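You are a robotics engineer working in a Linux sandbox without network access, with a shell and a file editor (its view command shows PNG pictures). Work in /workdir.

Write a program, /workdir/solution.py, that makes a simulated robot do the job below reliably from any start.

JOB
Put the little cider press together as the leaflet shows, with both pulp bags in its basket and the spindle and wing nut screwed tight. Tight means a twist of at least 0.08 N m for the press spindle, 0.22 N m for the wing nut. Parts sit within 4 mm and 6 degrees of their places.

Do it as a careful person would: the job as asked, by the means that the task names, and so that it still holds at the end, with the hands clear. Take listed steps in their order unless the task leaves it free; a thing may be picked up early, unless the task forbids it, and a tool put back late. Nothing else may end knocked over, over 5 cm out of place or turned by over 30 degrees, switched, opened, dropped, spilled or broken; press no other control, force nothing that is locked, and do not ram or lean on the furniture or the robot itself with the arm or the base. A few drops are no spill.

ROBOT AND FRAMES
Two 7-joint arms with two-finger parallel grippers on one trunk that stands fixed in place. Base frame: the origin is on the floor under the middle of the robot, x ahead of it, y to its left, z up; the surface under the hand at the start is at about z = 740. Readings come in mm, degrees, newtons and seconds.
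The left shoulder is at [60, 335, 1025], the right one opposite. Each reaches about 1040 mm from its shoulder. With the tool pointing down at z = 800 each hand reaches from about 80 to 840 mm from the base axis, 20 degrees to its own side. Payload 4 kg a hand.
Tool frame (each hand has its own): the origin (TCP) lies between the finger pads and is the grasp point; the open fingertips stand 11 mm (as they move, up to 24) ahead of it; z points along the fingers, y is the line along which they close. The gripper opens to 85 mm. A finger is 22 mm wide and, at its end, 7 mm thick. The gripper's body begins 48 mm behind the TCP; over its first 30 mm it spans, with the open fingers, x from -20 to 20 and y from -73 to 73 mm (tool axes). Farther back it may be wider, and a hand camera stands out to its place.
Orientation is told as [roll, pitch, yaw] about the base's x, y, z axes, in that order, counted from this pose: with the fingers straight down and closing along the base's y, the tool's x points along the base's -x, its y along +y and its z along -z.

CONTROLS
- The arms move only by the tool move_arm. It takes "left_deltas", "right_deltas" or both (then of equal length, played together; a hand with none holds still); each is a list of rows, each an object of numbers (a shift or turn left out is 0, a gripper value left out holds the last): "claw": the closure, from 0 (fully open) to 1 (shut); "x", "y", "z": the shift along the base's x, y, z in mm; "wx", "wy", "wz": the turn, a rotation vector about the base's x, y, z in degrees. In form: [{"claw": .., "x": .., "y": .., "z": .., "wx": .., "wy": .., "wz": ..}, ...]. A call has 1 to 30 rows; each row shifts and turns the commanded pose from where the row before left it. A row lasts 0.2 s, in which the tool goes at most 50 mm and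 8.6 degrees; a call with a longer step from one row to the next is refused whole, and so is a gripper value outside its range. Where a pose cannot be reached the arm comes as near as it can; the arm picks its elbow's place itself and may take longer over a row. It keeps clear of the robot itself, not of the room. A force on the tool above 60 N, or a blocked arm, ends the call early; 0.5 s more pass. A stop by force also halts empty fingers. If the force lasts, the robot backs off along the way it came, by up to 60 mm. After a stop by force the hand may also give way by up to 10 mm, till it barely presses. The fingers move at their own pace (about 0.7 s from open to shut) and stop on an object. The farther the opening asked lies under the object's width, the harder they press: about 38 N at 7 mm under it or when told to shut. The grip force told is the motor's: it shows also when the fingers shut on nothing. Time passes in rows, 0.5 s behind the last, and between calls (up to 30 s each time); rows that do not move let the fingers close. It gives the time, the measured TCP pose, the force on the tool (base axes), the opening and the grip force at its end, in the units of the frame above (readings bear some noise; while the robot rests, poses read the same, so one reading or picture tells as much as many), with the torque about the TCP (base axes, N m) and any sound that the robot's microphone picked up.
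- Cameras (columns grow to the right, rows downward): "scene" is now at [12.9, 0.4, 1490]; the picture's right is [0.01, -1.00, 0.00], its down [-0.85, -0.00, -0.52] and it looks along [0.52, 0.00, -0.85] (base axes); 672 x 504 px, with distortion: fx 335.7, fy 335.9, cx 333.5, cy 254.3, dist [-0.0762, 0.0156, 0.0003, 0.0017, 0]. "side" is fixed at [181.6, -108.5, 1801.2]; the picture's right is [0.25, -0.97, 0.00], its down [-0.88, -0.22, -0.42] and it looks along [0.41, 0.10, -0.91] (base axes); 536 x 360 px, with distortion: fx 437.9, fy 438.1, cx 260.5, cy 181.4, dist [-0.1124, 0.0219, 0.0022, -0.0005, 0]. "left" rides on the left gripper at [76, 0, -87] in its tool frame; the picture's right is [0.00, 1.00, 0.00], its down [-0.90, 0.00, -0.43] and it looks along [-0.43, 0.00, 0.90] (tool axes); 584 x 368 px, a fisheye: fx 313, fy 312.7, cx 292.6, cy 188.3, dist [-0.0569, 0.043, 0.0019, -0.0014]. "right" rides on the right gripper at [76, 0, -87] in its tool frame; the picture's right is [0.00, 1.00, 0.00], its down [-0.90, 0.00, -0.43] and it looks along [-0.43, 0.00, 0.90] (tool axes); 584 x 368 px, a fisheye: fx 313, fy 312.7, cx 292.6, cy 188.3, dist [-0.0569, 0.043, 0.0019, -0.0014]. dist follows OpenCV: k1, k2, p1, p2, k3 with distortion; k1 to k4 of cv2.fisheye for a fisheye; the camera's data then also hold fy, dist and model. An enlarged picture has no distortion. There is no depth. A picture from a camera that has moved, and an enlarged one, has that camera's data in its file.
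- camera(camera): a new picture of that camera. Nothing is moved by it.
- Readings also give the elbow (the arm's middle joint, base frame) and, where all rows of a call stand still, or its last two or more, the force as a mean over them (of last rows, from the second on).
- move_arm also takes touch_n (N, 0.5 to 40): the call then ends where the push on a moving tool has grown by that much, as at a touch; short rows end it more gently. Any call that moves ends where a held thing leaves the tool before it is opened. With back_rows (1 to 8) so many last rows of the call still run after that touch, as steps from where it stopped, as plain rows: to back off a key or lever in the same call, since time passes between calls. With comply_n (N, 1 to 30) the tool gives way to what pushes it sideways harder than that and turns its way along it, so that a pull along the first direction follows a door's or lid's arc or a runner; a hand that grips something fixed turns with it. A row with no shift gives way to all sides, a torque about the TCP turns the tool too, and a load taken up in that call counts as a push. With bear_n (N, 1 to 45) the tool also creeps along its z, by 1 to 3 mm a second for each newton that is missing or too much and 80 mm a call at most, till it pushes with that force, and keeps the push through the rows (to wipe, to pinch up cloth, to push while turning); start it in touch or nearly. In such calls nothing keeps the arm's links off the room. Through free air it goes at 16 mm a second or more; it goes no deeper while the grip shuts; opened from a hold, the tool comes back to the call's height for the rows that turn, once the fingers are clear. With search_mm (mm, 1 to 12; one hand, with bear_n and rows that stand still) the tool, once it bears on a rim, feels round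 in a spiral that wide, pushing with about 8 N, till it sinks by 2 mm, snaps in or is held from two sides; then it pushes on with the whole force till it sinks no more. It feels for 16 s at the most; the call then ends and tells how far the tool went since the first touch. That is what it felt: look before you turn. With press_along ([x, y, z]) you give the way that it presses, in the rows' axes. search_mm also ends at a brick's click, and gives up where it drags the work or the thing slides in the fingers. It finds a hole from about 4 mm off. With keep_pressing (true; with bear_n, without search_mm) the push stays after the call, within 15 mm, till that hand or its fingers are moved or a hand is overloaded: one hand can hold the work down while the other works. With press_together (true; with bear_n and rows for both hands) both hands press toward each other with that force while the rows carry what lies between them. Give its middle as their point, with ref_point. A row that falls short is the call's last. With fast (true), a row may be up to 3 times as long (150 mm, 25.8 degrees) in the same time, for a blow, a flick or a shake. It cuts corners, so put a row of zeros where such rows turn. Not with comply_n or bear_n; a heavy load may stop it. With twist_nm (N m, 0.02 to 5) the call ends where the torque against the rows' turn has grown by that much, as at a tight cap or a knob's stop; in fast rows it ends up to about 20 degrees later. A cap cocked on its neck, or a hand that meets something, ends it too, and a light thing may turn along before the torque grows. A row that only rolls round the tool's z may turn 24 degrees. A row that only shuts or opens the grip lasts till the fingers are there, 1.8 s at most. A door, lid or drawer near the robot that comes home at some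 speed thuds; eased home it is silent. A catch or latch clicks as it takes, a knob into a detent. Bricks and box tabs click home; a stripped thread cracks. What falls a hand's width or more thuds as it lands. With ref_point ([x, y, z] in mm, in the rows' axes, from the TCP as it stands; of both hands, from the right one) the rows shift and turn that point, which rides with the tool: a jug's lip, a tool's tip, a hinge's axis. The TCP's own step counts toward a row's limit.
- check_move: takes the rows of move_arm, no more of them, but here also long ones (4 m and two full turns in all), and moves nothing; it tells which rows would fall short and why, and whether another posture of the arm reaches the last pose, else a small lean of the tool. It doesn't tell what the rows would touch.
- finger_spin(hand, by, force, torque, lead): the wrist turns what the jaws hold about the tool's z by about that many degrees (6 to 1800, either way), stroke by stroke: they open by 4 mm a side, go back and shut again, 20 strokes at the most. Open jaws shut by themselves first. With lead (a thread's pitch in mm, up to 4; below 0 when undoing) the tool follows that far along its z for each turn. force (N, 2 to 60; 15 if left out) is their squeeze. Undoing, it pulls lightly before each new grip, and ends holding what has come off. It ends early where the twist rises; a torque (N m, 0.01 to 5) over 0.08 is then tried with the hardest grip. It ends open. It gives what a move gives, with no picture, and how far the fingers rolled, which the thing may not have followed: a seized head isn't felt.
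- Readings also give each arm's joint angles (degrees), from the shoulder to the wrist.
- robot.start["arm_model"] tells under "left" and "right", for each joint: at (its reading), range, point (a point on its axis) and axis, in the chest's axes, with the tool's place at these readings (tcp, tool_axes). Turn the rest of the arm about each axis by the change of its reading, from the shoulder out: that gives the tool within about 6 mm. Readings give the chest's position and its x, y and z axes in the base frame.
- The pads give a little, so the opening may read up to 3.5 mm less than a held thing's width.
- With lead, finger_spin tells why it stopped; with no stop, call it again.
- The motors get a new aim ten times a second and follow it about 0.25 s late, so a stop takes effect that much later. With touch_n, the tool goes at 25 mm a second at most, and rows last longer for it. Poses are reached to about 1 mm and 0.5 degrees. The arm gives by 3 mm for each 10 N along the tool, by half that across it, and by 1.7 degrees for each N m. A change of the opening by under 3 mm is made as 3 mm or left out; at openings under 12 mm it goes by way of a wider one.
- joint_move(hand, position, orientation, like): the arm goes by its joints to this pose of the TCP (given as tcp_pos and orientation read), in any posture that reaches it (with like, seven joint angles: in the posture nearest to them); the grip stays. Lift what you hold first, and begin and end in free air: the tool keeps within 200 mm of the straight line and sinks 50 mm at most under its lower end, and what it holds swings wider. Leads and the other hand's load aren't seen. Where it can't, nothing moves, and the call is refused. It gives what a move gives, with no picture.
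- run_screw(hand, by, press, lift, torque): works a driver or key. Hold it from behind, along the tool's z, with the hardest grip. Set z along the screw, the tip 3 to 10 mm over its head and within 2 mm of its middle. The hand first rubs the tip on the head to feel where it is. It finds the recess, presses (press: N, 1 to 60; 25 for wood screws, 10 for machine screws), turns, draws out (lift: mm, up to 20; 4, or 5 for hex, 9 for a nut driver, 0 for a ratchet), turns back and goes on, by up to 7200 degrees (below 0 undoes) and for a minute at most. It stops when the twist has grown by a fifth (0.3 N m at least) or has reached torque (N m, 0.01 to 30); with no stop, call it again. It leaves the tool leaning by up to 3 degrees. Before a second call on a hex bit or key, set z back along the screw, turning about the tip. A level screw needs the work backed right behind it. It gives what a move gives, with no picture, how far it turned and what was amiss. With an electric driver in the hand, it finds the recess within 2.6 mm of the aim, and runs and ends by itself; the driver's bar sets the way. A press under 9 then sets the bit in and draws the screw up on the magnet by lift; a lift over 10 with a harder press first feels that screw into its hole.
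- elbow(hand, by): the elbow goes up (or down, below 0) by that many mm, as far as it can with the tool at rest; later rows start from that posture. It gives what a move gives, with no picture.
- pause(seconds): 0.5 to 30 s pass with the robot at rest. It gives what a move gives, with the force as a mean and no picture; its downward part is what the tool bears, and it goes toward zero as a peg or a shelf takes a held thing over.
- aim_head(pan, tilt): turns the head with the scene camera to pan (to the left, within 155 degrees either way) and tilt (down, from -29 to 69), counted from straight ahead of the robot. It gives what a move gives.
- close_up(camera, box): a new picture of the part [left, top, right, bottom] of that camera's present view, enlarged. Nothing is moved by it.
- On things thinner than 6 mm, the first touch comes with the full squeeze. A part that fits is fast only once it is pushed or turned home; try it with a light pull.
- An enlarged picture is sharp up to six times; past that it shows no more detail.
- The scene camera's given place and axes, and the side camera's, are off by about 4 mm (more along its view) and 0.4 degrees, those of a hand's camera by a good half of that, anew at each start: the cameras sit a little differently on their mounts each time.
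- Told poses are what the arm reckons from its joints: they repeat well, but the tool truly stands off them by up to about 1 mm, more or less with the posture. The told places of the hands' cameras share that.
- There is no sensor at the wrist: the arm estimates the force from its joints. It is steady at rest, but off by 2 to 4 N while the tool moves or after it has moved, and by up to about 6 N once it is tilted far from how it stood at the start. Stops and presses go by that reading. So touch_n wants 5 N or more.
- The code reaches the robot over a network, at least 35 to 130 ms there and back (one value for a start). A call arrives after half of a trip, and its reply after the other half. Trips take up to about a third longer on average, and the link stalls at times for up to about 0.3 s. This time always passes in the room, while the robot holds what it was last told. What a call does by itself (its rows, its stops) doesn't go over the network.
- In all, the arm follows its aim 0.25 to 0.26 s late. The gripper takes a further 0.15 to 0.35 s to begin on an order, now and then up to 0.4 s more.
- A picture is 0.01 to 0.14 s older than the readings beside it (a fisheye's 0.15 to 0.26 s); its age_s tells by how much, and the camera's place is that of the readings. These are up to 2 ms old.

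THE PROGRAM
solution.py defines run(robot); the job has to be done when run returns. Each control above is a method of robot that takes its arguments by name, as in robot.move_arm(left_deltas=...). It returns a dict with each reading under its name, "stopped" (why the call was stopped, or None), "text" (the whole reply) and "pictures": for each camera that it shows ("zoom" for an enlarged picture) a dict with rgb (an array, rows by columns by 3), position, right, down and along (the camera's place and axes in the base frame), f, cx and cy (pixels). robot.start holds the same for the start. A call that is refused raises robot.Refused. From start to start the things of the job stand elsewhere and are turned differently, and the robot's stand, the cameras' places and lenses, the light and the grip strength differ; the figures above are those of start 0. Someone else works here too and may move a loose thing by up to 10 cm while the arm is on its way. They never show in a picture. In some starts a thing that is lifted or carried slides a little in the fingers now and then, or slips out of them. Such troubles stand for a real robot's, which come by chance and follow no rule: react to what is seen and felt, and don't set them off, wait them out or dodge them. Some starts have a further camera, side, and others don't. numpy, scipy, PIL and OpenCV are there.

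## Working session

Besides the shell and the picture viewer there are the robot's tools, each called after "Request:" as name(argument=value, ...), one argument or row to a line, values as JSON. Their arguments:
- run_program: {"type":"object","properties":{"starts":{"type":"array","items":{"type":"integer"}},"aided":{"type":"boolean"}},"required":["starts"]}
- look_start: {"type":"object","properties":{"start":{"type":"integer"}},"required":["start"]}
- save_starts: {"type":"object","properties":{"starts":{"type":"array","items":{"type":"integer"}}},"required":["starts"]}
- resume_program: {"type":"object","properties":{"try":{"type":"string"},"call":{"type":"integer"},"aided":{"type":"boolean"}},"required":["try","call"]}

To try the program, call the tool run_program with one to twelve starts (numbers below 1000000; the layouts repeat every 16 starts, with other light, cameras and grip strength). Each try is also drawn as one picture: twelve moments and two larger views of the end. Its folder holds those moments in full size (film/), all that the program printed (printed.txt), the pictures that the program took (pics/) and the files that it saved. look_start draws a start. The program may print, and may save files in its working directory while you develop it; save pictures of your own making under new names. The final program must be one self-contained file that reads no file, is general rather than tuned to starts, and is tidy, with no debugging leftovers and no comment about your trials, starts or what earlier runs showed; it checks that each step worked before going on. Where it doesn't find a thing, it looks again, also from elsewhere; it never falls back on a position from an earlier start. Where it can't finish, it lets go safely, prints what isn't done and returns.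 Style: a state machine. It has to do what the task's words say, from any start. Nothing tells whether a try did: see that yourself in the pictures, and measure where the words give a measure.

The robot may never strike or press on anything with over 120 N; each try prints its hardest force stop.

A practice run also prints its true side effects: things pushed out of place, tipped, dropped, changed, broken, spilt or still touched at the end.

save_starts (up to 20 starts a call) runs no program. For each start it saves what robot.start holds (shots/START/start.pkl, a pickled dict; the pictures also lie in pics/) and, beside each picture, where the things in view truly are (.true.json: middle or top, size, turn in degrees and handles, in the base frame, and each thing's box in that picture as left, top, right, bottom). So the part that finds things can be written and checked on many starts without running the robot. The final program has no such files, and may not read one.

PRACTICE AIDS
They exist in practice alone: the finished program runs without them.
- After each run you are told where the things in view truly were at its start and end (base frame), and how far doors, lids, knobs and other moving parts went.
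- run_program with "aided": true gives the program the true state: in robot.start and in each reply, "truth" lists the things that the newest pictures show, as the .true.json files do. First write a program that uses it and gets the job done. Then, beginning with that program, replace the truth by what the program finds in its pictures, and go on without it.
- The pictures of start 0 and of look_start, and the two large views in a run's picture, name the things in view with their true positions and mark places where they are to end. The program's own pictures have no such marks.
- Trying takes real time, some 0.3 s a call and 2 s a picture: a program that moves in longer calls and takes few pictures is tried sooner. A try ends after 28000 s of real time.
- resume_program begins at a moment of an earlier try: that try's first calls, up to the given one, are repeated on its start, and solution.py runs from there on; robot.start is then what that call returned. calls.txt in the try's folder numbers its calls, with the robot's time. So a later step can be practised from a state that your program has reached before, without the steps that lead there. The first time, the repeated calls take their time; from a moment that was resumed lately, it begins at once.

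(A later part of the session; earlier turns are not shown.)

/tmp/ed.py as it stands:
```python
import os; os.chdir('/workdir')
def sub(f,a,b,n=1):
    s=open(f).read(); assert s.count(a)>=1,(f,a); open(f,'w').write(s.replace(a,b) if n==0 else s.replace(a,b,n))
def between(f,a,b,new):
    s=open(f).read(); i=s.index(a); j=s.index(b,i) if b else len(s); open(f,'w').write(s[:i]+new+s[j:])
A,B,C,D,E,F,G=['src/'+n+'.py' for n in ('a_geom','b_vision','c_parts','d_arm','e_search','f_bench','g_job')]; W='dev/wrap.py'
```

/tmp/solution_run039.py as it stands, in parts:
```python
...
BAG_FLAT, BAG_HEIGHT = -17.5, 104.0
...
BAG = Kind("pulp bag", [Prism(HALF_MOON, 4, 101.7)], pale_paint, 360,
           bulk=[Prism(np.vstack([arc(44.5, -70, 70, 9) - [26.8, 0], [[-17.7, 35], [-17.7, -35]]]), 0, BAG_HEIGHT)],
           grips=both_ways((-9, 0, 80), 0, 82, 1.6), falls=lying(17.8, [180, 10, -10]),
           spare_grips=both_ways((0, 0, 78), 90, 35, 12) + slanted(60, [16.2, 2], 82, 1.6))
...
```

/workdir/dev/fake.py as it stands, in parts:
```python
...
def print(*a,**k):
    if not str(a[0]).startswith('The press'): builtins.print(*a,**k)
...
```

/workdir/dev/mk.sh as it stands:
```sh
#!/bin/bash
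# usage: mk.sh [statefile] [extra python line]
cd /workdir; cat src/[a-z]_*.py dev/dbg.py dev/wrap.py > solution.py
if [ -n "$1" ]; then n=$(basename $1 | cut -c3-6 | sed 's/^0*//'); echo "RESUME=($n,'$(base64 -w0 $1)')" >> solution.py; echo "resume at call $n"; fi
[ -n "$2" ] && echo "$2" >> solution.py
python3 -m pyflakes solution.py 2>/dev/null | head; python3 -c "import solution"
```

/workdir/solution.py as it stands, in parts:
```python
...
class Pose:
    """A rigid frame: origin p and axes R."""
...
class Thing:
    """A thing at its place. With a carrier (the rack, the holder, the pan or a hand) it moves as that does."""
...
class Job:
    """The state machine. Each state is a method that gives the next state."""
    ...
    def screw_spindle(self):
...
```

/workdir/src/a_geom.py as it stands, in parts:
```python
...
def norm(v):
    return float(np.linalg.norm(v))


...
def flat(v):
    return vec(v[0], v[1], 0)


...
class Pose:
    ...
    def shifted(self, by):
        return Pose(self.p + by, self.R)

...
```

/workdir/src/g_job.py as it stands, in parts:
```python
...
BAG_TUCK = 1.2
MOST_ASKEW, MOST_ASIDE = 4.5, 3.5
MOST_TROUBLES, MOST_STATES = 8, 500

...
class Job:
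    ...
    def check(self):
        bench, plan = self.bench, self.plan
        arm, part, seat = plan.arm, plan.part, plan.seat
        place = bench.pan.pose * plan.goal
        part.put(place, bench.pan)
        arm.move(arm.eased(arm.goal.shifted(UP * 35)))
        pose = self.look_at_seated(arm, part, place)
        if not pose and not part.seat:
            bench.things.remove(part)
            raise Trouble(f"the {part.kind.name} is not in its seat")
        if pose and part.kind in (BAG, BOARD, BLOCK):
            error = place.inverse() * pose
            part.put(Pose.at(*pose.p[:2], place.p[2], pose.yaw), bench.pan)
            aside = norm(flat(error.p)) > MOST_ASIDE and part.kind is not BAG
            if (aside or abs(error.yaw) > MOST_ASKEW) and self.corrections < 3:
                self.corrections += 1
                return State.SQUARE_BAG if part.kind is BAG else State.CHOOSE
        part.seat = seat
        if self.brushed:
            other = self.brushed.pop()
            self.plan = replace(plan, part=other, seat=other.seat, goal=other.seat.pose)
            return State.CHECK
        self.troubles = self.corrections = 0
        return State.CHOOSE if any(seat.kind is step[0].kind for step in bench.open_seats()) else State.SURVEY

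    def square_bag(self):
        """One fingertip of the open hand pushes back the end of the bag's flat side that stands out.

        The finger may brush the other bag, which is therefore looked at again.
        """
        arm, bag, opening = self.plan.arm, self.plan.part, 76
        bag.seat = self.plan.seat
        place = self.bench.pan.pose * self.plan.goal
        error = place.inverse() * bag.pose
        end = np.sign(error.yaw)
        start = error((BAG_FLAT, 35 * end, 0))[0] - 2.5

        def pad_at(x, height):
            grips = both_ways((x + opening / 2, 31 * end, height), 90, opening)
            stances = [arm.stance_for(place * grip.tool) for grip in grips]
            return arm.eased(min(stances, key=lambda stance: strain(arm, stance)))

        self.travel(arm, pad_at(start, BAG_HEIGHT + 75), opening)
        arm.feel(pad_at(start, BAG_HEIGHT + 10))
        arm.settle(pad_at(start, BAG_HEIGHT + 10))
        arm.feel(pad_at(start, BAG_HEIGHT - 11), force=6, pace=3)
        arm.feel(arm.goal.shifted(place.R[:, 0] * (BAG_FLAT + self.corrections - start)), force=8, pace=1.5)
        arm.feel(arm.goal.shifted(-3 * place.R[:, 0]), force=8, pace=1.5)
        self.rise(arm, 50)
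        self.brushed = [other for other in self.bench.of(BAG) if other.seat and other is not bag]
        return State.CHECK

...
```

```bash
cd /workdir && cat > /tmp/e5.py <<'EOF'
exec(open('/tmp/ed.py').read())
sub(G, "MOST_ASKEW, MOST_ASIDE = 4.5, 3.5\n", "MOST_ASKEW, MOST_ASIDE = 4.5, 3.4\n")
sub(G, '''            aside = norm(flat(error.p)) > MOST_ASIDE and part.kind is not BAG
            if (aside or abs(error.yaw) > MOST_ASKEW) and self.corrections < 3:
''', '''            if (abs(error.yaw) > MOST_ASKEW or norm(flat(error.p)) > MOST_ASIDE) and self.corrections < 3:
''')
sub(G, "end = np.sign(error.yaw)", "end = np.sign(error.yaw + error.p[1])")
sub(G, "(BAG_FLAT + self.corrections - start)", "(BAG_FLAT + 2 + self.corrections - start)")
sub(G, "arm.goal.shifted(-3 * place.R[:, 0])", "arm.goal.shifted(-5 * place.R[:, 0])")
EOF
python3 /tmp/e5.py; dev/mk.sh runs/037_start87/st0456_CHECK.pk "MOST_ASIDE=1.5; STOP_AT=('SURVEY',lambda j: True); _r=run
def run(robot):
    _r(robot); print('TIME', open('log.txt').read()[-3500:]); raise RuntimeError('experiment')"
```

```text
resume at call 456
```

Request:
resume_program(
  try="037_start87",
  call=456,
  aided=true,
)

```text
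start 87: the program crashed; ended at 998 s after 60 calls; force stops 0; side effects: none; picture: runs/042_start87/film.png
truly, at the start (base frame, mm): cider press pan middle [671.0, 78.0, 767.0], turned 1.0 degrees; oak stave middle [466.0, 385.0, 805.0], turned -90.0 degrees; oak stave middle [466.0, 335.0, 805.0], turned -90.0 degrees; oak stave middle [466.0, 285.0, 805.0], turned -90.0 degrees; oak stave middle [466.0, 235.0, 805.0], turned -90.0 degrees; oak stave middle [521.0, 385.0, 805.0], turned -90.0 degrees; oak stave middle [521.0, 335.0, 805.0], turned -90.0 degrees; oak stave middle [521.0, 285.0, 805.0], turned -90.0 degrees; oak stave middle [521.0, 235.0, 805.0], turned -90.0 degrees; basket hoop middle [658.0, 348.0, 749.0], turned 27.0 degrees; pulp bag middle [726.0, -123.0, 792.0], turned 116.0 degrees; half round board middle [484.0, -154.0, 753.0], turned -1.0 degrees; pressing block middle [656.0, -400.0, 752.0], turned 132.0 degrees; pulp bag middle [464.0, -335.0, 792.0], turned -176.0 degrees; half round board middle [464.0, -23.0, 753.0], turned 166.0 degrees; pressing block middle [715.0, -268.0, 752.0], turned 123.0 degrees
truly, at the end (base frame, mm): cider press pan middle [642.0, 74.0, 767.0], turned 2.0 degrees; oak stave middle [692.0, 109.0, 835.0], turned -66.0 degrees; oak stave middle [620.0, 136.0, 835.0], turned -156.0 degrees; oak stave middle [661.0, 137.0, 835.0], turned -21.0 degrees; oak stave middle [693.0, 66.0, 835.0], turned -111.0 degrees; oak stave middle [622.0, 35.0, 835.0], turned -21.0 degrees; oak stave middle [590.0, 106.0, 835.0], turned -111.0 degrees; oak stave middle [591.0, 63.0, 835.0], turned -66.0 degrees; oak stave middle [664.0, 36.0, 835.0], turned -156.0 degrees; basket hoop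 middle [641.0, 86.0, 888.0], turned -3.0 degrees; pulp bag middle [616.0, 83.0, 828.0], turned -177.0 degrees; half round board middle [484.0, -154.0, 753.0], turned -1.0 degrees; pressing block middle [656.0, -400.0, 752.0], turned 132.0 degrees; pulp bag middle [667.0, 85.0, 828.0], turned 2.0 degrees; half round board middle [464.0, -23.0, 753.0], turned 166.0 degrees; pressing block middle [715.0, -268.0, 752.0], turned 123.0 degrees
#516 pan (641.3 85.8 739.8 yaw 1.5 tilt 0.0) calls 516 t 997.5 real 96
#516 TIME       #461 stop[r] None FNone TNone z1060.6 ['taken']
#467 t933 r12 CHECK 
      #469 seated pulp bag [-2.7, 7.0, -1.2] [0.5, -0.5, 15.3] q0.71 TRUE-est [-2.6, 3.2, 0.2] yaw 9 tilt 0/0.0
      #471 seated pulp bag [-2.1, 2.7, -0.4] [0.2, -0.2, 7.4] q0.75 TRUE-est [-2.6, 3.2, 0.2] yaw 9 tilt 0/0.0
#471 t938 r18 SQUARE_BAG 
#482 t956 r41 CHECK 
      #484 seated pulp bag [-2.6, 3.1, -0.4] [0.2, -0.0, 1.9] q0.88 TRUE-est [-1.6, 3.1, 0.2] yaw 3 tilt 0/0.0
      #486 seated pulp bag [-1.4, 3.0, -0.4] [0.0, 0.1, 1.5] q0.78 TRUE-est [-1.6, 3.1, 0.2] yaw 3 tilt 0/0.0
#486 t958 r45 SQUARE_BAG 
#496 t975 r65 CHECK 
      #498 seated pulp bag [-1.4, 3.5, -0.4] [0.1, -0.0, 1.1] q0.89 TRUE-est [-1.6, 3.1, 0.2] yaw 3 tilt 0/0.0
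      #500 seated pulp bag [-1.5, 2.6, -0.2] [-0.2, 0.1, 0.6] q0.74 TRUE-est [-1.6, 3.1, 0.2] yaw 3 tilt 0/0.0
#500 t977 r69 SQUARE_BAG 
#508 t992 r87 CHECK 
      #510 seated pulp bag [-1.4, 2.4, -0.4] [0.1, 0.0, 0.2] q0.86 TRUE-est [-1.6, 2.1, 0.2] yaw 2 tilt 0/0.0
      #512 seated pulp bag [-1.2, 1.6, -0.2] [0.1, -0.1, -0.5] q0.82 TRUE-est [-1.6, 2.1, 0.2] yaw 2 tilt 0/0.0
#512 t994 r91 CHECK 
      #514 seated pulp bag [-2.7, -7.3, -0.1] [0.1, -0.3, -9.8] q0.85 TRUE-est [-1.3, -1.5, 0.2] yaw 1 tilt 0/0.0
      #516 seated pulp bag [-1.0, -2.5, -0.2] [-0.2, -0.3, 0.3] q0.86 TRUE-est [-1.3, -1.5, 0.2] yaw 1 tilt 0/0.0
#516 t998 r96 SURVEY 
pan (641.3 85.8 739.8 yaw 1.5 tilt 0.0) calls 516 t 997.5 real 96

Traceback (most recent call last):
  File "solution.py", line 2230, in run
    _r(robot); print('TIME', open('log.txt').read()[-3500:]); raise RuntimeError('experiment')
                                                              ^^^^^^^^^^^^^^^^^^^^^^^^^^^^^^^^
RuntimeError: experiment
```

```bash
cd /workdir && cat src/[a-z]_*.py > solution.py && rm -rf /tmp/src_bak11 && cp -r src /tmp/src_bak11 && python3 -c "import solution; print('import ok')" && python3 /tmp/lint.py | head -2 && awk 'length>120' solution.py | wc -l && timeout 300 python3 dev/fake.py 0 3 7 11 14 2>&1 | cut -c1-40; cat > /tmp/spin.py <<'EOF'
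import sys; sys.path.insert(0,'/workdir')
import solution as S, types, numpy as np
for seq in (["", "", "it turns too hard, or the strokes slip, at about 0.12 N m", "the twist at the wrist rose"], [None]*8, [None]+["it turns too hard"]*3):
    it=iter(seq); calls=[]
    job=S.Job.__new__(S.Job)
    job.link=types.SimpleNamespace(call=lambda n,**a:(calls.append(n),{"stopped":next(it)})[1])
    arm=types.SimpleNamespace(name='left',stance=0,load=1); pan=S.Thing(S.PAN,S.Pose())
    job.bench=types.SimpleNamespace(pan=pan); job.plan=types.SimpleNamespace(arm=arm,part=S.Thing(S.SPINDLE,S.Pose()),goal=S.Pose()); job.rise=lambda *a:None
    try: print(job.screw_spindle(),len(calls))
    except S.Trouble as t: print('Trouble',t,len(calls))
EOF
python3 /tmp/spin.py
```

```text
import ok
once: ['__call__', '__mul__', '__post_init__', 'calibrate', 'check', 'choose', 'find_pan', 'finish', 'give_up', 'pull_pan', 'recover', 'screw_nut', 'screw_spindle', 'seek', 'set_down', 'square_bag']
attrs never read: set()
0
0 ok 934s cpu 11 p bag:r>(520,-180)L0 p 
3 ok 907s cpu 10 p bag:r>(600,-100)L0 p 
7 ok 942s cpu 10 p bag:r>(460,100)L0 p b
11 ok 887s cpu 9 p bag:l>(640,0)L10 boar
14 ok 941s cpu 10 p bag:r>(500,-60)L0 p 
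State.CHECK 4
Trouble the spindle does not get tight 8
State.CHECK 4
```

Request:
run_program(
  starts=[116,117,118,119,120,121,122,123,124,125,126,127],
)

```text
start 116: the program ran to its end; ended at 1494 s after 838 calls; force stops 0; side effects: none; picture: runs/043_start116/film.png
truly, at the start (base frame, mm): cider press pan middle [517.0, 124.0, 767.0], turned -175.0 degrees; oak stave middle [365.0, 435.0, 805.0], turned -90.0 degrees; oak stave middle [365.0, 385.0, 805.0], turned -90.0 degrees; oak stave middle [365.0, 335.0, 805.0], turned -90.0 degrees; oak stave middle [365.0, 285.0, 805.0], turned -90.0 degrees; oak stave middle [420.0, 435.0, 805.0], turned -90.0 degrees; oak stave middle [420.0, 385.0, 805.0], turned -90.0 degrees; oak stave middle [420.0, 335.0, 805.0], turned -90.0 degrees; oak stave middle [420.0, 285.0, 805.0], turned -90.0 degrees; basket hoop middle [641.0, 461.0, 749.0], turned 65.0 degrees; pulp bag middle [536.0, -80.0, 792.0], turned -20.0 degrees; half round board middle [339.0, -59.0, 753.0], turned -92.0 degrees; pressing block middle [365.0, 34.0, 752.0], turned 87.0 degrees; pulp bag middle [629.0, -382.0, 792.0], turned -69.0 degrees; half round board middle [357.0, -177.0, 753.0], turned -92.0 degrees; pressing block middle [491.0, -371.0, 752.0], turned -5.0 degrees
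truly, at the end (base frame, mm): cider press pan middle [517.0, 124.0, 767.0], turned -175.0 degrees; oak stave middle [567.0, 137.0, 835.0], turned -63.0 degrees; oak stave middle [465.0, 128.0, 835.0], turned -108.0 degrees; oak stave middle [534.0, 164.0, 835.0], turned -18.0 degrees; oak stave middle [570.0, 95.0, 835.0], turned -108.0 degrees; oak stave middle [502.0, 60.0, 835.0], turned 162.0 degrees; oak stave middle [493.0, 161.0, 835.0], turned -153.0 degrees; oak stave middle [469.0, 87.0, 835.0], turned -62.0 degrees; oak stave middle [543.0, 63.0, 835.0], turned -153.0 degrees; basket hoop middle [517.0, 112.0, 887.0], turned 41.0 degrees; pulp bag middle [543.0, 112.0, 828.0], turned 6.0 degrees; half round board middle [494.0, 110.0, 893.0], turned -176.0 degrees; pressing block middle [520.0, 91.0, 904.0], turned -175.0 degrees; pulp bag middle [493.0, 109.0, 828.0], turned -176.0 degrees; half round board middle [542.0, 113.0, 893.0], turned 5.0 degrees; pressing block middle [515.0, 133.0, 904.0], turned 5.0 degrees
The press is put together.

start 117: the program ran to its end; ended at 1569 s after 878 calls; force stops 0; side effects: none; picture: runs/043_start117/film.png
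truly, at the start (base frame, mm): cider press pan middle [485.0, 108.0, 767.0], turned -90.0 degrees; oak stave middle [366.0, 485.0, 805.0], turned -90.0 degrees; oak stave middle [366.0, 435.0, 805.0], turned -90.0 degrees; oak stave middle [366.0, 385.0, 805.0], turned -90.0 degrees; oak stave middle [366.0, 335.0, 805.0], turned -90.0 degrees; oak stave middle [421.0, 485.0, 805.0], turned -90.0 degrees; oak stave middle [421.0, 435.0, 805.0], turned -90.0 degrees; oak stave middle [421.0, 385.0, 805.0], turned -90.0 degrees; oak stave middle [421.0, 335.0, 805.0], turned -90.0 degrees; basket hoop middle [608.0, 456.0, 749.0], turned 94.0 degrees; pulp bag middle [571.0, -47.0, 792.0], turned 122.0 degrees; half round board middle [314.0, 166.0, 753.0], turned -6.0 degrees; pressing block middle [404.0, -135.0, 752.0], turned 99.0 degrees; pulp bag middle [441.0, -265.0, 792.0], turned -179.0 degrees; half round board middle [618.0, -341.0, 753.0], turned 15.0 degrees; pressing block middle [674.0, -91.0, 752.0], turned -55.0 degrees
truly, at the end (base frame, mm): cider press pan middle [485.0, 108.0, 767.0], turned -90.0 degrees; oak stave middle [548.0, 129.0, 835.0], turned -67.0 degrees; oak stave middle [446.0, 129.0, 835.0], turned -112.0 degrees; oak stave middle [446.0, 87.0, 835.0], turned -67.0 degrees; oak stave middle [547.0, 87.0, 835.0], turned -112.0 degrees; oak stave middle [476.0, 57.0, 835.0], turned 158.0 degrees; oak stave middle [475.0, 159.0, 835.0], turned -157.0 degrees; oak stave middle [518.0, 159.0, 835.0], turned -22.0 degrees; oak stave middle [518.0, 57.0, 835.0], turned -157.0 degrees; basket hoop middle [497.0, 108.0, 887.0], turned 66.0 degrees; pulp bag middle [498.0, 83.0, 828.0], turned -89.0 degrees; half round board middle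 [497.0, 83.0, 893.0], turned -90.0 degrees; pressing block middle [519.0, 108.0, 904.0], turned 90.0 degrees; pulp bag middle [497.0, 133.0, 828.0], turned 87.0 degrees; half round board middle [497.0, 134.0, 893.0], turned 90.0 degrees; pressing block middle [476.0, 108.0, 904.0], turned -90.0 degrees
The press is put together.

start 118: the program ran to its end; ended at 1478 s after 824 calls; force stops 0; side effects: none; picture: runs/043_start118/film.png
truly, at the start (base frame, mm): cider press pan middle [604.0, 163.0, 767.0], turned 95.0 degrees; oak stave middle [465.0, 485.0, 805.0], turned -90.0 degrees; oak stave middle [465.0, 435.0, 805.0], turned -90.0 degrees; oak stave middle [465.0, 385.0, 805.0], turned -90.0 degrees; oak stave middle [465.0, 335.0, 805.0], turned -90.0 degrees; oak stave middle [520.0, 485.0, 805.0], turned -90.0 degrees; oak stave middle [520.0, 435.0, 805.0], turned -90.0 degrees; oak stave middle [520.0, 385.0, 805.0], turned -90.0 degrees; oak stave middle [520.0, 335.0, 805.0], turned -90.0 degrees; basket hoop middle [722.0, 420.0, 749.0], turned -98.0 degrees; pulp bag middle [740.0, -6.0, 792.0], turned 27.0 degrees; half round board middle [628.0, -57.0, 753.0], turned -123.0 degrees; pressing block middle [523.0, -20.0, 752.0], turned 97.0 degrees; pulp bag middle [466.0, -261.0, 792.0], turned -41.0 degrees; half round board middle [440.0, -77.0, 753.0], turned 90.0 degrees; pressing block middle [444.0, -146.0, 752.0], turned 21.0 degrees
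truly, at the end (base frame, mm): cider press pan middle [604.0, 163.0, 767.0], turned 95.0 degrees; oak stave middle [641.0, 187.0, 835.0], turned -63.0 degrees; oak stave middle [539.0, 178.0, 835.0], turned -108.0 degrees; oak stave middle [543.0, 136.0, 835.0], turned -62.0 degrees; oak stave middle [644.0, 145.0, 835.0], turned -108.0 degrees; oak stave middle [575.0, 109.0, 835.0], turned 163.0 degrees; oak stave middle [567.0, 210.0, 835.0], turned -153.0 degrees; oak stave middle [608.0, 214.0, 835.0], turned -17.0 degrees; oak stave middle [617.0, 113.0, 835.0], turned -153.0 degrees; basket hoop middle [592.0, 162.0, 887.0], turned -124.0 degrees; pulp bag middle [589.0, 186.0, 828.0], turned 93.0 degrees; half round board middle [595.0, 138.0, 893.0], turned -85.0 degrees; pressing block middle [613.0, 164.0, 904.0], turned 94.0 degrees; pulp bag middle [595.0, 134.0, 828.0], turned -85.0 degrees; half round board middle [589.0, 188.0, 893.0], turned 95.0 degrees; pressing block middle [571.0, 161.0, 904.0], turned 95.0 degrees
The press is put together.

start 119: the program ran to its end; ended at 1672 s after 911 calls; force stops 0; side effects: none; picture: runs/043_start119/film.png
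truly, at the start (base frame, mm): cider press pan middle [671.0, 79.0, 767.0], turned 1.0 degrees; oak stave middle [465.0, 385.0, 805.0], turned -90.0 degrees; oak stave middle [465.0, 335.0, 805.0], turned -90.0 degrees; oak stave middle [465.0, 285.0, 805.0], turned -90.0 degrees; oak stave middle [465.0, 235.0, 805.0], turned -90.0 degrees; oak stave middle [520.0, 385.0, 805.0], turned -90.0 degrees; oak stave middle [520.0, 335.0, 805.0], turned -90.0 degrees; oak stave middle [520.0, 285.0, 805.0], turned -90.0 degrees; oak stave middle [520.0, 235.0, 805.0], turned -90.0 degrees; basket hoop middle [658.0, 348.0, 749.0], turned 27.0 degrees; pulp bag middle [726.0, -123.0, 792.0], turned 116.0 degrees; half round board middle [484.0, -154.0, 753.0], turned -1.0 degrees; pressing block middle [656.0, -400.0, 752.0], turned 132.0 degrees; pulp bag middle [464.0, -335.0, 792.0], turned -176.0 degrees; half round board middle [464.0, -23.0, 753.0], turned 166.0 degrees; pressing block middle [715.0, -268.0, 752.0], turned 123.0 degrees
truly, at the end (base frame, mm): cider press pan middle [643.0, 73.0, 767.0], turned 2.0 degrees; oak stave middle [691.0, 108.0, 835.0], turned -65.0 degrees; oak stave middle [620.0, 135.0, 835.0], turned -155.0 degrees; oak stave middle [661.0, 137.0, 835.0], turned -20.0 degrees; oak stave middle [693.0, 66.0, 835.0], turned -110.0 degrees; oak stave middle [623.0, 34.0, 835.0], turned -20.0 degrees; oak stave middle [591.0, 104.0, 835.0], turned -110.0 degrees; oak stave middle [592.0, 62.0, 835.0], turned -65.0 degrees; oak stave middle [665.0, 35.0, 835.0], turned -155.0 degrees; basket hoop middle [641.0, 85.0, 887.0], turned -1.0 degrees; pulp bag middle [616.0, 84.0, 828.0], turned -177.0 degrees; half round board middle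 [665.0, 86.0, 893.0], turned 2.0 degrees; pressing block middle [644.0, 63.0, 904.0], turned -178.0 degrees; pulp bag middle [667.0, 86.0, 828.0], turned 2.0 degrees; half round board middle [616.0, 84.0, 893.0], turned -178.0 degrees; pressing block middle [641.0, 107.0, 904.0], turned -178.0 degrees
Trouble while the robot puts the part into its seat: the pan is not to be made out where it was.
The press is put together.

start 120: the program ran to its end; ended at 1120 s after 595 calls; force stops 0; side effects: none; picture: runs/043_start120/film.png
truly, at the start (base frame, mm): cider press pan middle [585.0, 92.0, 767.0], turned -16.0 degrees; oak stave middle [466.0, 435.0, 805.0], turned -90.0 degrees; oak stave middle [466.0, 385.0, 805.0], turned -90.0 degrees; oak stave middle [466.0, 335.0, 805.0], turned -90.0 degrees; oak stave middle [466.0, 285.0, 805.0], turned -90.0 degrees; oak stave middle [521.0, 435.0, 805.0], turned -90.0 degrees; oak stave middle [521.0, 385.0, 805.0], turned -90.0 degrees; oak stave middle [521.0, 335.0, 805.0], turned -90.0 degrees; oak stave middle [521.0, 285.0, 805.0], turned -90.0 degrees; basket hoop middle [712.0, 432.0, 749.0], turned -67.0 degrees; pulp bag middle [547.0, -92.0, 792.0], turned 107.0 degrees; half round board middle [609.0, -274.0, 753.0], turned -80.0 degrees; pressing block middle [564.0, -185.0, 752.0], turned -55.0 degrees; pulp bag middle [463.0, -268.0, 792.0], turned -55.0 degrees; half round board middle [471.0, -170.0, 753.0], turned -90.0 degrees; pressing block middle [450.0, -392.0, 752.0], turned -169.0 degrees
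truly, at the end (base frame, mm): cider press pan middle [585.0, 92.0, 767.0], turned -16.0 degrees; oak stave middle [631.0, 70.0, 835.0], turned -128.0 degrees; oak stave middle [534.0, 97.0, 835.0], turned -83.0 degrees; oak stave middle [555.0, 61.0, 835.0], turned -38.0 degrees; oak stave middle [595.0, 49.0, 835.0], turned -173.0 degrees; oak stave middle [643.0, 110.0, 835.0], turned -83.0 degrees; oak stave middle [545.0, 137.0, 835.0], turned -128.0 degrees; oak stave middle [582.0, 158.0, 835.0], turned -173.0 degrees; oak stave middle [622.0, 147.0, 835.0], turned -38.0 degrees; basket hoop middle [587.0, 105.0, 888.0], turned -82.0 degrees; pulp bag middle [614.0, 98.0, 828.0], turned -18.0 degrees; half round board middle [722.0, 439.0, 753.0], turned 60.0 degrees; pressing block middle [602.0, 321.0, 752.0], turned -90.0 degrees; pulp bag middle [428.0, -372.0, 757.0], turned 140.0 degrees; half round board middle [661.0, 401.0, 753.0], turned -120.0 degrees; pressing block middle [470.0, -417.0, 752.0], turned -130.0 degrees
Trouble while the robot sets the part down within the builder's reach: the pulp bag has left the fingers.
Trouble while the robot chooses the next part and the way to take it: no hand can take the pulp bag.
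Trouble while the robot chooses the next part and the way to take it: no hand can take the pulp bag.
Trouble while the robot chooses the next part and the way to take it: no hand can take the pulp bag.
Trouble while the robot chooses the next part and the way to take it: no hand can take the pulp bag.
Trouble while the robot chooses the next part and the way to take it: no hand can take the pulp bag.
Trouble while the robot chooses the next part and the way to take it: no hand can take the pulp bag.
Trouble while the robot chooses the next part and the way to take it: no hand can take the pulp bag.
Trouble while the robot chooses the next part and the way to take it: no hand can take the pulp bag.
Not done: pulp bag, board, board, block, block, washer, wing nut.

start 121: the program ran to its end; ended at 1383 s after 771 calls; force stops 0; side effects: none; picture: runs/043_start121/film.png
truly, at the start (base frame, mm): cider press pan middle [622.0, 63.0, 767.0], turned -12.0 degrees; oak stave middle [465.0, 385.0, 805.0], turned -90.0 degrees; oak stave middle [465.0, 335.0, 805.0], turned -90.0 degrees; oak stave middle [465.0, 285.0, 805.0], turned -90.0 degrees; oak stave middle [465.0, 235.0, 805.0], turned -90.0 degrees; oak stave middle [520.0, 385.0, 805.0], turned -90.0 degrees; oak stave middle [520.0, 335.0, 805.0], turned -90.0 degrees; oak stave middle [520.0, 285.0, 805.0], turned -90.0 degrees; oak stave middle [520.0, 235.0, 805.0], turned -90.0 degrees; basket hoop middle [684.0, 411.0, 749.0], turned 56.0 degrees; pulp bag middle [647.0, -216.0, 792.0], turned 115.0 degrees; half round board middle [427.0, -193.0, 753.0], turned 180.0 degrees; pressing block middle [741.0, -234.0, 752.0], turned 160.0 degrees; pulp bag middle [773.0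, -71.0, 792.0], turned 2.0 degrees; half round board middle [509.0, -324.0, 753.0], turned -85.0 degrees; pressing block middle [525.0, -210.0, 752.0], turned 30.0 degrees
truly, at the end (base frame, mm): cider press pan middle [622.0, 63.0, 767.0], turned -12.0 degrees; oak stave middle [570.0, 65.0, 835.0], turned -80.0 degrees; oak stave middle [615.0, 129.0, 835.0], turned -170.0 degrees; oak stave middle [634.0, 21.0, 835.0], turned -170.0 degrees; oak stave middle [668.0, 44.0, 835.0], turned -125.0 degrees; oak stave middle [579.0, 106.0, 835.0], turned -125.0 degrees; oak stave middle [593.0, 30.0, 835.0], turned -35.0 degrees; oak stave middle [655.0, 120.0, 835.0], turned -35.0 degrees; oak stave middle [678.0, 85.0, 835.0], turned -80.0 degrees; basket hoop middle [622.0, 75.0, 888.0], turned 44.0 degrees; pulp bag middle [649.0, 70.0, 828.0], turned -12.0 degrees; half round board middle [647.0, 70.0, 893.0], turned -13.0 degrees; pressing block middle [493.0, 54.0, 751.0], turned -91.0 degrees; pulp bag middle [600.0, 80.0, 828.0], turned 168.0 degrees; half round board middle [598.0, 80.0, 893.0], turned 168.0 degrees; pressing block middle [619.0, 54.0, 904.0], turned -12.0 degrees
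Trouble while the robot takes the part: the fingers did not get the block.
Trouble while the robot sets the part down within the builder's reach: the right arm fell short.
Trouble while the robot puts the part into its seat: the block has left the fingers.
Trouble while the robot chooses the next part and the way to take it: no hand can take the block.
Trouble while the robot chooses the next part and the way to take it: no hand can take the block.
Trouble while the robot chooses the next part and the way to take it: no hand can take the block.
Trouble while the robot chooses the next part and the way to take it: no hand can take the block.
Trouble while the robot chooses the next part and the way to take it: no hand can take the block.
Trouble while the robot chooses the next part and the way to take it: no hand can take the block.
Trouble while the robot chooses the next part and the way to take it: no hand can take the block.
Not done: block, washer, wing nut.

start 122: the program ran to its end; ended at 1422 s after 780 calls; force stops 0; side effects: none; picture: runs/043_start122/film.png
truly, at the start (base frame, mm): cider press pan middle [494.0, 161.0, 767.0], turned 79.0 degrees; oak stave middle [416.0, 485.0, 805.0], turned -90.0 degrees; oak stave middle [416.0, 435.0, 805.0], turned -90.0 degrees; oak stave middle [416.0, 385.0, 805.0], turned -90.0 degrees; oak stave middle [416.0, 335.0, 805.0], turned -90.0 degrees; oak stave middle [471.0, 485.0, 805.0], turned -90.0 degrees; oak stave middle [471.0, 435.0, 805.0], turned -90.0 degrees; oak stave middle [471.0, 385.0, 805.0], turned -90.0 degrees; oak stave middle [471.0, 335.0, 805.0], turned -90.0 degrees; basket hoop middle [655.0, 489.0, 749.0], turned -127.0 degrees; pulp bag middle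 [687.0, 25.0, 792.0], turned 6.0 degrees; half round board middle [573.0, -92.0, 753.0], turned 43.0 degrees; pressing block middle [447.0, -205.0, 752.0], turned 74.0 degrees; pulp bag middle [335.0, -112.0, 792.0], turned 158.0 degrees; half round board middle [728.0, -145.0, 753.0], turned -160.0 degrees; pressing block middle [432.0, -44.0, 752.0], turned 2.0 degrees
truly, at the end (base frame, mm): cider press pan middle [494.0, 161.0, 767.0], turned 79.0 degrees; oak stave middle [528.0, 133.0, 835.0], turned -124.0 degrees; oak stave middle [429.0, 152.0, 835.0], turned -78.0 degrees; oak stave middle [471.0, 217.0, 835.0], turned -169.0 degrees; oak stave middle [493.0, 110.0, 835.0], turned -169.0 degrees; oak stave middle [536.0, 174.0, 835.0], turned -79.0 degrees; oak stave middle [436.0, 193.0, 835.0], turned -124.0 degrees; oak stave middle [452.0, 117.0, 835.0], turned -33.0 degrees; oak stave middle [513.0, 209.0, 835.0], turned -34.0 degrees; basket hoop middle [483.0, 164.0, 888.0], turned -140.0 degrees; pulp bag middle [486.0, 188.0, 828.0], turned 80.0 degrees; half round board middle [478.0, 139.0, 893.0], turned -101.0 degrees; pressing block middle [504.0, 159.0, 904.0], turned 79.0 degrees; pulp bag middle [478.0, 138.0, 828.0], turned -100.0 degrees; half round board middle [488.0, 188.0, 893.0], turned 79.0 degrees; pressing block middle [462.0, 167.0, 904.0], turned 79.0 degrees
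The press is put together.

start 123: the program ran to its end; ended at 1566 s after 847 calls; force stops 0; side effects: none; picture: runs/043_start123/film.png
truly, at the start (base frame, mm): cider press pan middle [610.0, 199.0, 767.0], turned 114.0 degrees; oak stave middle [516.0, 535.0, 805.0], turned -90.0 degrees; oak stave middle [516.0, 485.0, 805.0], turned -90.0 degrees; oak stave middle [516.0, 435.0, 805.0], turned -90.0 degrees; oak stave middle [516.0, 385.0, 805.0], turned -90.0 degrees; oak stave middle [571.0, 535.0, 805.0], turned -90.0 degrees; oak stave middle [571.0, 485.0, 805.0], turned -90.0 degrees; oak stave middle [571.0, 435.0, 805.0], turned -90.0 degrees; oak stave middle [571.0, 385.0, 805.0], turned -90.0 degrees; basket hoop middle [735.0, 487.0, 749.0], turned -167.0 degrees; pulp bag middle [799.0, 138.0, 792.0], turned -145.0 degrees; half round board middle [471.0, -2.0, 753.0], turned 152.0 degrees; pressing block middle [465.0, -162.0, 752.0], turned 30.0 degrees; pulp bag middle [576.0, -37.0, 792.0], turned -117.0 degrees; half round board middle [511.0, -298.0, 753.0], turned -54.0 degrees; pressing block middle [709.0, -231.0, 752.0], turned 84.0 degrees
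truly, at the end (base frame, mm): cider press pan middle [610.0, 199.0, 767.0], turned 114.0 degrees; oak stave middle [637.0, 234.0, 835.0], turned -43.0 degrees; oak stave middle [597.0, 249.0, 835.0], turned -178.0 degrees; oak stave middle [544.0, 192.0, 835.0], turned -88.0 degrees; oak stave middle [640.0, 157.0, 835.0], turned -133.0 degrees; oak stave middle [601.0, 139.0, 835.0], turned -178.0 degrees; oak stave middle [562.0, 154.0, 835.0], turned -43.0 degrees; oak stave middle [559.0, 231.0, 835.0], turned -133.0 degrees; oak stave middle [654.0, 196.0, 835.0], turned -88.0 degrees; basket hoop middle [599.0, 194.0, 887.0], turned 159.0 degrees; pulp bag middle [589.0, 217.0, 828.0], turned 116.0 degrees; half round board middle [610.0, 170.0, 893.0], turned -65.0 degrees; pressing block middle [619.0, 202.0, 904.0], turned 114.0 degrees; pulp bag middle [611.0, 169.0, 828.0], turned -65.0 degrees; half round board middle [589.0, 217.0, 893.0], turned 114.0 degrees; pressing block middle [579.0, 185.0, 904.0], turned 114.0 degrees
The press is put together.

start 124: the program ran to its end; ended at 1439 s after 816 calls; force stops 0; side effects: none; picture: runs/043_start124/film.png
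truly, at the start (base frame, mm): cider press pan middle [468.0, 181.0, 767.0], turned 71.0 degrees; oak stave middle [416.0, 535.0, 805.0], turned -90.0 degrees; oak stave middle [416.0, 485.0, 805.0], turned -90.0 degrees; oak stave middle [416.0, 435.0, 805.0], turned -90.0 degrees; oak stave middle [416.0, 385.0, 805.0], turned -90.0 degrees; oak stave middle [471.0, 535.0, 805.0], turned -90.0 degrees; oak stave middle [471.0, 485.0, 805.0], turned -90.0 degrees; oak stave middle [471.0, 435.0, 805.0], turned -90.0 degrees; oak stave middle [471.0, 385.0, 805.0], turned -90.0 degrees; basket hoop middle [628.0, 512.0, 749.0], turned 108.0 degrees; pulp bag middle [656.0, 49.0, 792.0], turned -151.0 degrees; half round board middle [512.0, -16.0, 753.0], turned 40.0 degrees; pressing block middle [693.0, -104.0, 752.0], turned -75.0 degrees; pulp bag middle [398.0, -17.0, 792.0], turned -9.0 degrees; half round board middle [663.0, 204.0, 753.0], turned 143.0 degrees; pressing block middle [510.0, -150.0, 752.0], turned -42.0 degrees
truly, at the end (base frame, mm): cider press pan middle [468.0, 181.0, 767.0], turned 71.0 degrees; oak stave middle [498.0, 148.0, 835.0], turned -132.0 degrees; oak stave middle [402.0, 182.0, 835.0], turned -87.0 degrees; oak stave middle [453.0, 240.0, 835.0], turned -177.0 degrees; oak stave middle [493.0, 226.0, 835.0], turned -42.0 degrees; oak stave middle [512.0, 188.0, 835.0], turned -87.0 degrees; oak stave middle [415.0, 221.0, 835.0], turned -131.0 degrees; oak stave middle [420.0, 143.0, 835.0], turned -42.0 degrees; oak stave middle [460.0, 130.0, 835.0], turned -177.0 degrees; basket hoop middle [457.0, 185.0, 887.0], turned 87.0 degrees; pulp bag middle [449.0, 161.0, 828.0], turned -108.0 degrees; half round board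 middle [464.0, 207.0, 893.0], turned 71.0 degrees; pressing block middle [436.0, 191.0, 904.0], turned -109.0 degrees; pulp bag middle [465.0, 208.0, 828.0], turned 71.0 degrees; half round board middle [448.0, 160.0, 893.0], turned -109.0 degrees; pressing block middle [477.0, 177.0, 904.0], turned -109.0 degrees
Trouble while the robot takes the part: the fingers met something beside the pulp bag.
The press is put together.

start 125: the program ran to its end; ended at 1571 s after 858 calls; force stops 0; side effects: none; picture: runs/043_start125/film.png
truly, at the start (base frame, mm): cider press pan middle [568.0, 43.0, 767.0], turned -89.0 degrees; oak stave middle [466.0, 385.0, 805.0], turned -90.0 degrees; oak stave middle [466.0, 335.0, 805.0], turned -90.0 degrees; oak stave middle [466.0, 285.0, 805.0], turned -90.0 degrees; oak stave middle [466.0, 235.0, 805.0], turned -90.0 degrees; oak stave middle [521.0, 385.0, 805.0], turned -90.0 degrees; oak stave middle [521.0, 335.0, 805.0], turned -90.0 degrees; oak stave middle [521.0, 285.0, 805.0], turned -90.0 degrees; oak stave middle [521.0, 235.0, 805.0], turned -90.0 degrees; basket hoop middle [679.0, 418.0, 749.0], turned 20.0 degrees; pulp bag middle [560.0, -149.0, 792.0], turned 156.0 degrees; half round board middle [420.0, -23.0, 753.0], turned -180.0 degrees; pressing block middle [490.0, -121.0, 752.0], turned -106.0 degrees; pulp bag middle [641.0, -229.0, 792.0], turned 179.0 degrees; half round board middle [402.0, 96.0, 753.0], turned 175.0 degrees; pressing block middle [738.0, -293.0, 752.0], turned -33.0 degrees
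truly, at the end (base frame, mm): cider press pan middle [568.0, 43.0, 767.0], turned -89.0 degrees; oak stave middle [631.0, 65.0, 835.0], turned -66.0 degrees; oak stave middle [529.0, 63.0, 835.0], turned -111.0 degrees; oak stave middle [601.0, 94.0, 835.0], turned -21.0 degrees; oak stave middle [632.0, 23.0, 835.0], turned -111.0 degrees; oak stave middle [561.0, -8.0, 835.0], turned -21.0 degrees; oak stave middle [558.0, 93.0, 835.0], turned -156.0 degrees; oak stave middle [530.0, 21.0, 835.0], turned -66.0 degrees; oak stave middle [602.0, -7.0, 835.0], turned -156.0 degrees; basket hoop middle [581.0, 44.0, 887.0], turned -9.0 degrees; pulp bag middle [580.0, 18.0, 828.0], turned -88.0 degrees; half round board middle [581.0, 20.0, 893.0], turned -89.0 degrees; pressing block middle [602.0, 43.0, 904.0], turned -89.0 degrees; pulp bag middle [580.0, 68.0, 828.0], turned 92.0 degrees; half round board middle [580.0, 68.0, 893.0], turned 91.0 degrees; pressing block middle [560.0, 42.0, 904.0], turned 91.0 degrees
The press is put together.

start 126: the program ran to its end; ended at 1705 s after 902 calls; force stops 0; side effects: none; picture: runs/043_start126/film.png
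truly, at the start (base frame, mm): cider press pan middle [596.0, 66.0, 767.0], turned -83.0 degrees; oak stave middle [516.0, 385.0, 805.0], turned -90.0 degrees; oak stave middle [516.0, 335.0, 805.0], turned -90.0 degrees; oak stave middle [516.0, 285.0, 805.0], turned -90.0 degrees; oak stave middle [516.0, 235.0, 805.0], turned -90.0 degrees; oak stave middle [571.0, 385.0, 805.0], turned -90.0 degrees; oak stave middle [571.0, 335.0, 805.0], turned -90.0 degrees; oak stave middle [571.0, 285.0, 805.0], turned -90.0 degrees; oak stave middle [571.0, 235.0, 805.0], turned -90.0 degrees; basket hoop middle [757.0, 449.0, 749.0], turned 97.0 degrees; pulp bag middle [794.0, 40.0, 792.0], turned 32.0 degrees; half round board middle [541.0, -124.0, 753.0], turned -69.0 degrees; pressing block middle [797.0, -162.0, 752.0], turned 17.0 degrees; pulp bag middle [736.0, -299.0, 792.0], turned -18.0 degrees; half round board middle [582.0, -223.0, 753.0], turned -94.0 degrees; pressing block middle [742.0, -66.0, 752.0], turned -88.0 degrees
truly, at the end (base frame, mm): cider press pan middle [596.0, 66.0, 767.0], turned -83.0 degrees; oak stave middle [656.0, 95.0, 835.0], turned -60.0 degrees; oak stave middle [555.0, 82.0, 835.0], turned -106.0 degrees; oak stave middle [623.0, 120.0, 835.0], turned -15.0 degrees; oak stave middle [661.0, 53.0, 835.0], turned -105.0 degrees; oak stave middle [594.0, 15.0, 835.0], turned 165.0 degrees; oak stave middle [581.0, 115.0, 835.0], turned -151.0 degrees; oak stave middle [561.0, 40.0, 835.0], turned -60.0 degrees; oak stave middle [636.0, 20.0, 835.0], turned -150.0 degrees; basket hoop middle [608.0, 67.0, 887.0], turned 104.0 degrees; pulp bag middle [605.0, 92.0, 828.0], turned 97.0 degrees; half round board middle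 [611.0, 44.0, 893.0], turned -83.0 degrees; pressing block middle [630.0, 70.0, 904.0], turned 97.0 degrees; pulp bag middle [611.0, 43.0, 828.0], turned -82.0 degrees; half round board middle [605.0, 92.0, 893.0], turned 98.0 degrees; pressing block middle [586.0, 64.0, 904.0], turned -82.0 degrees
The press is put together.

start 127: the program ran to its end; ended at 1575 s after 890 calls; force stops 0; side effects: none; picture: runs/043_start127/film.png
truly, at the start (base frame, mm): cider press pan middle [496.0, 189.0, 767.0], turned -1.0 degrees; oak stave middle [466.0, 485.0, 805.0], turned -90.0 degrees; oak stave middle [466.0, 435.0, 805.0], turned -90.0 degrees; oak stave middle [466.0, 385.0, 805.0], turned -90.0 degrees; oak stave middle [466.0, 335.0, 805.0], turned -90.0 degrees; oak stave middle [521.0, 485.0, 805.0], turned -90.0 degrees; oak stave middle [521.0, 435.0, 805.0], turned -90.0 degrees; oak stave middle [521.0, 385.0, 805.0], turned -90.0 degrees; oak stave middle [521.0, 335.0, 805.0], turned -90.0 degrees; basket hoop middle [671.0, 477.0, 749.0], turned 26.0 degrees; pulp bag middle [653.0, -107.0, 792.0], turned 166.0 degrees; half round board middle [699.0, 138.0, 753.0], turned 83.0 degrees; pressing block middle [587.0, -198.0, 752.0], turned 121.0 degrees; pulp bag middle [453.0, -183.0, 792.0], turned -147.0 degrees; half round board middle [644.0, -310.0, 753.0], turned -106.0 degrees; pressing block middle [553.0, 14.0, 752.0], turned -25.0 degrees
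truly, at the end (base frame, mm): cider press pan middle [496.0, 189.0, 767.0], turned -1.0 degrees; oak stave middle [547.0, 179.0, 835.0], turned -113.0 degrees; oak stave middle [445.0, 181.0, 835.0], turned -68.0 degrees; oak stave middle [476.0, 252.0, 835.0], turned -158.0 degrees; oak stave middle [518.0, 251.0, 835.0], turned -23.0 degrees; oak stave middle [547.0, 221.0, 835.0], turned -68.0 degrees; oak stave middle [446.0, 222.0, 835.0], turned -113.0 degrees; oak stave middle [475.0, 150.0, 835.0], turned -23.0 degrees; oak stave middle [516.0, 149.0, 835.0], turned -158.0 degrees; basket hoop middle [495.0, 201.0, 887.0], turned -6.0 degrees; pulp bag middle [472.0, 201.0, 828.0], turned 179.0 degrees; half round board middle [521.0, 200.0, 893.0], turned -1.0 degrees; pressing block middle [496.0, 223.0, 904.0], turned 179.0 degrees; pulp bag middle [521.0, 201.0, 828.0], turned 0.0 degrees; half round board middle [471.0, 201.0, 893.0], turned 179.0 degrees; pressing block middle [497.0, 179.0, 904.0], turned -1.0 degrees
Trouble while the robot puts the part into its seat: the spindle has left the fingers.
The press is put together.
```

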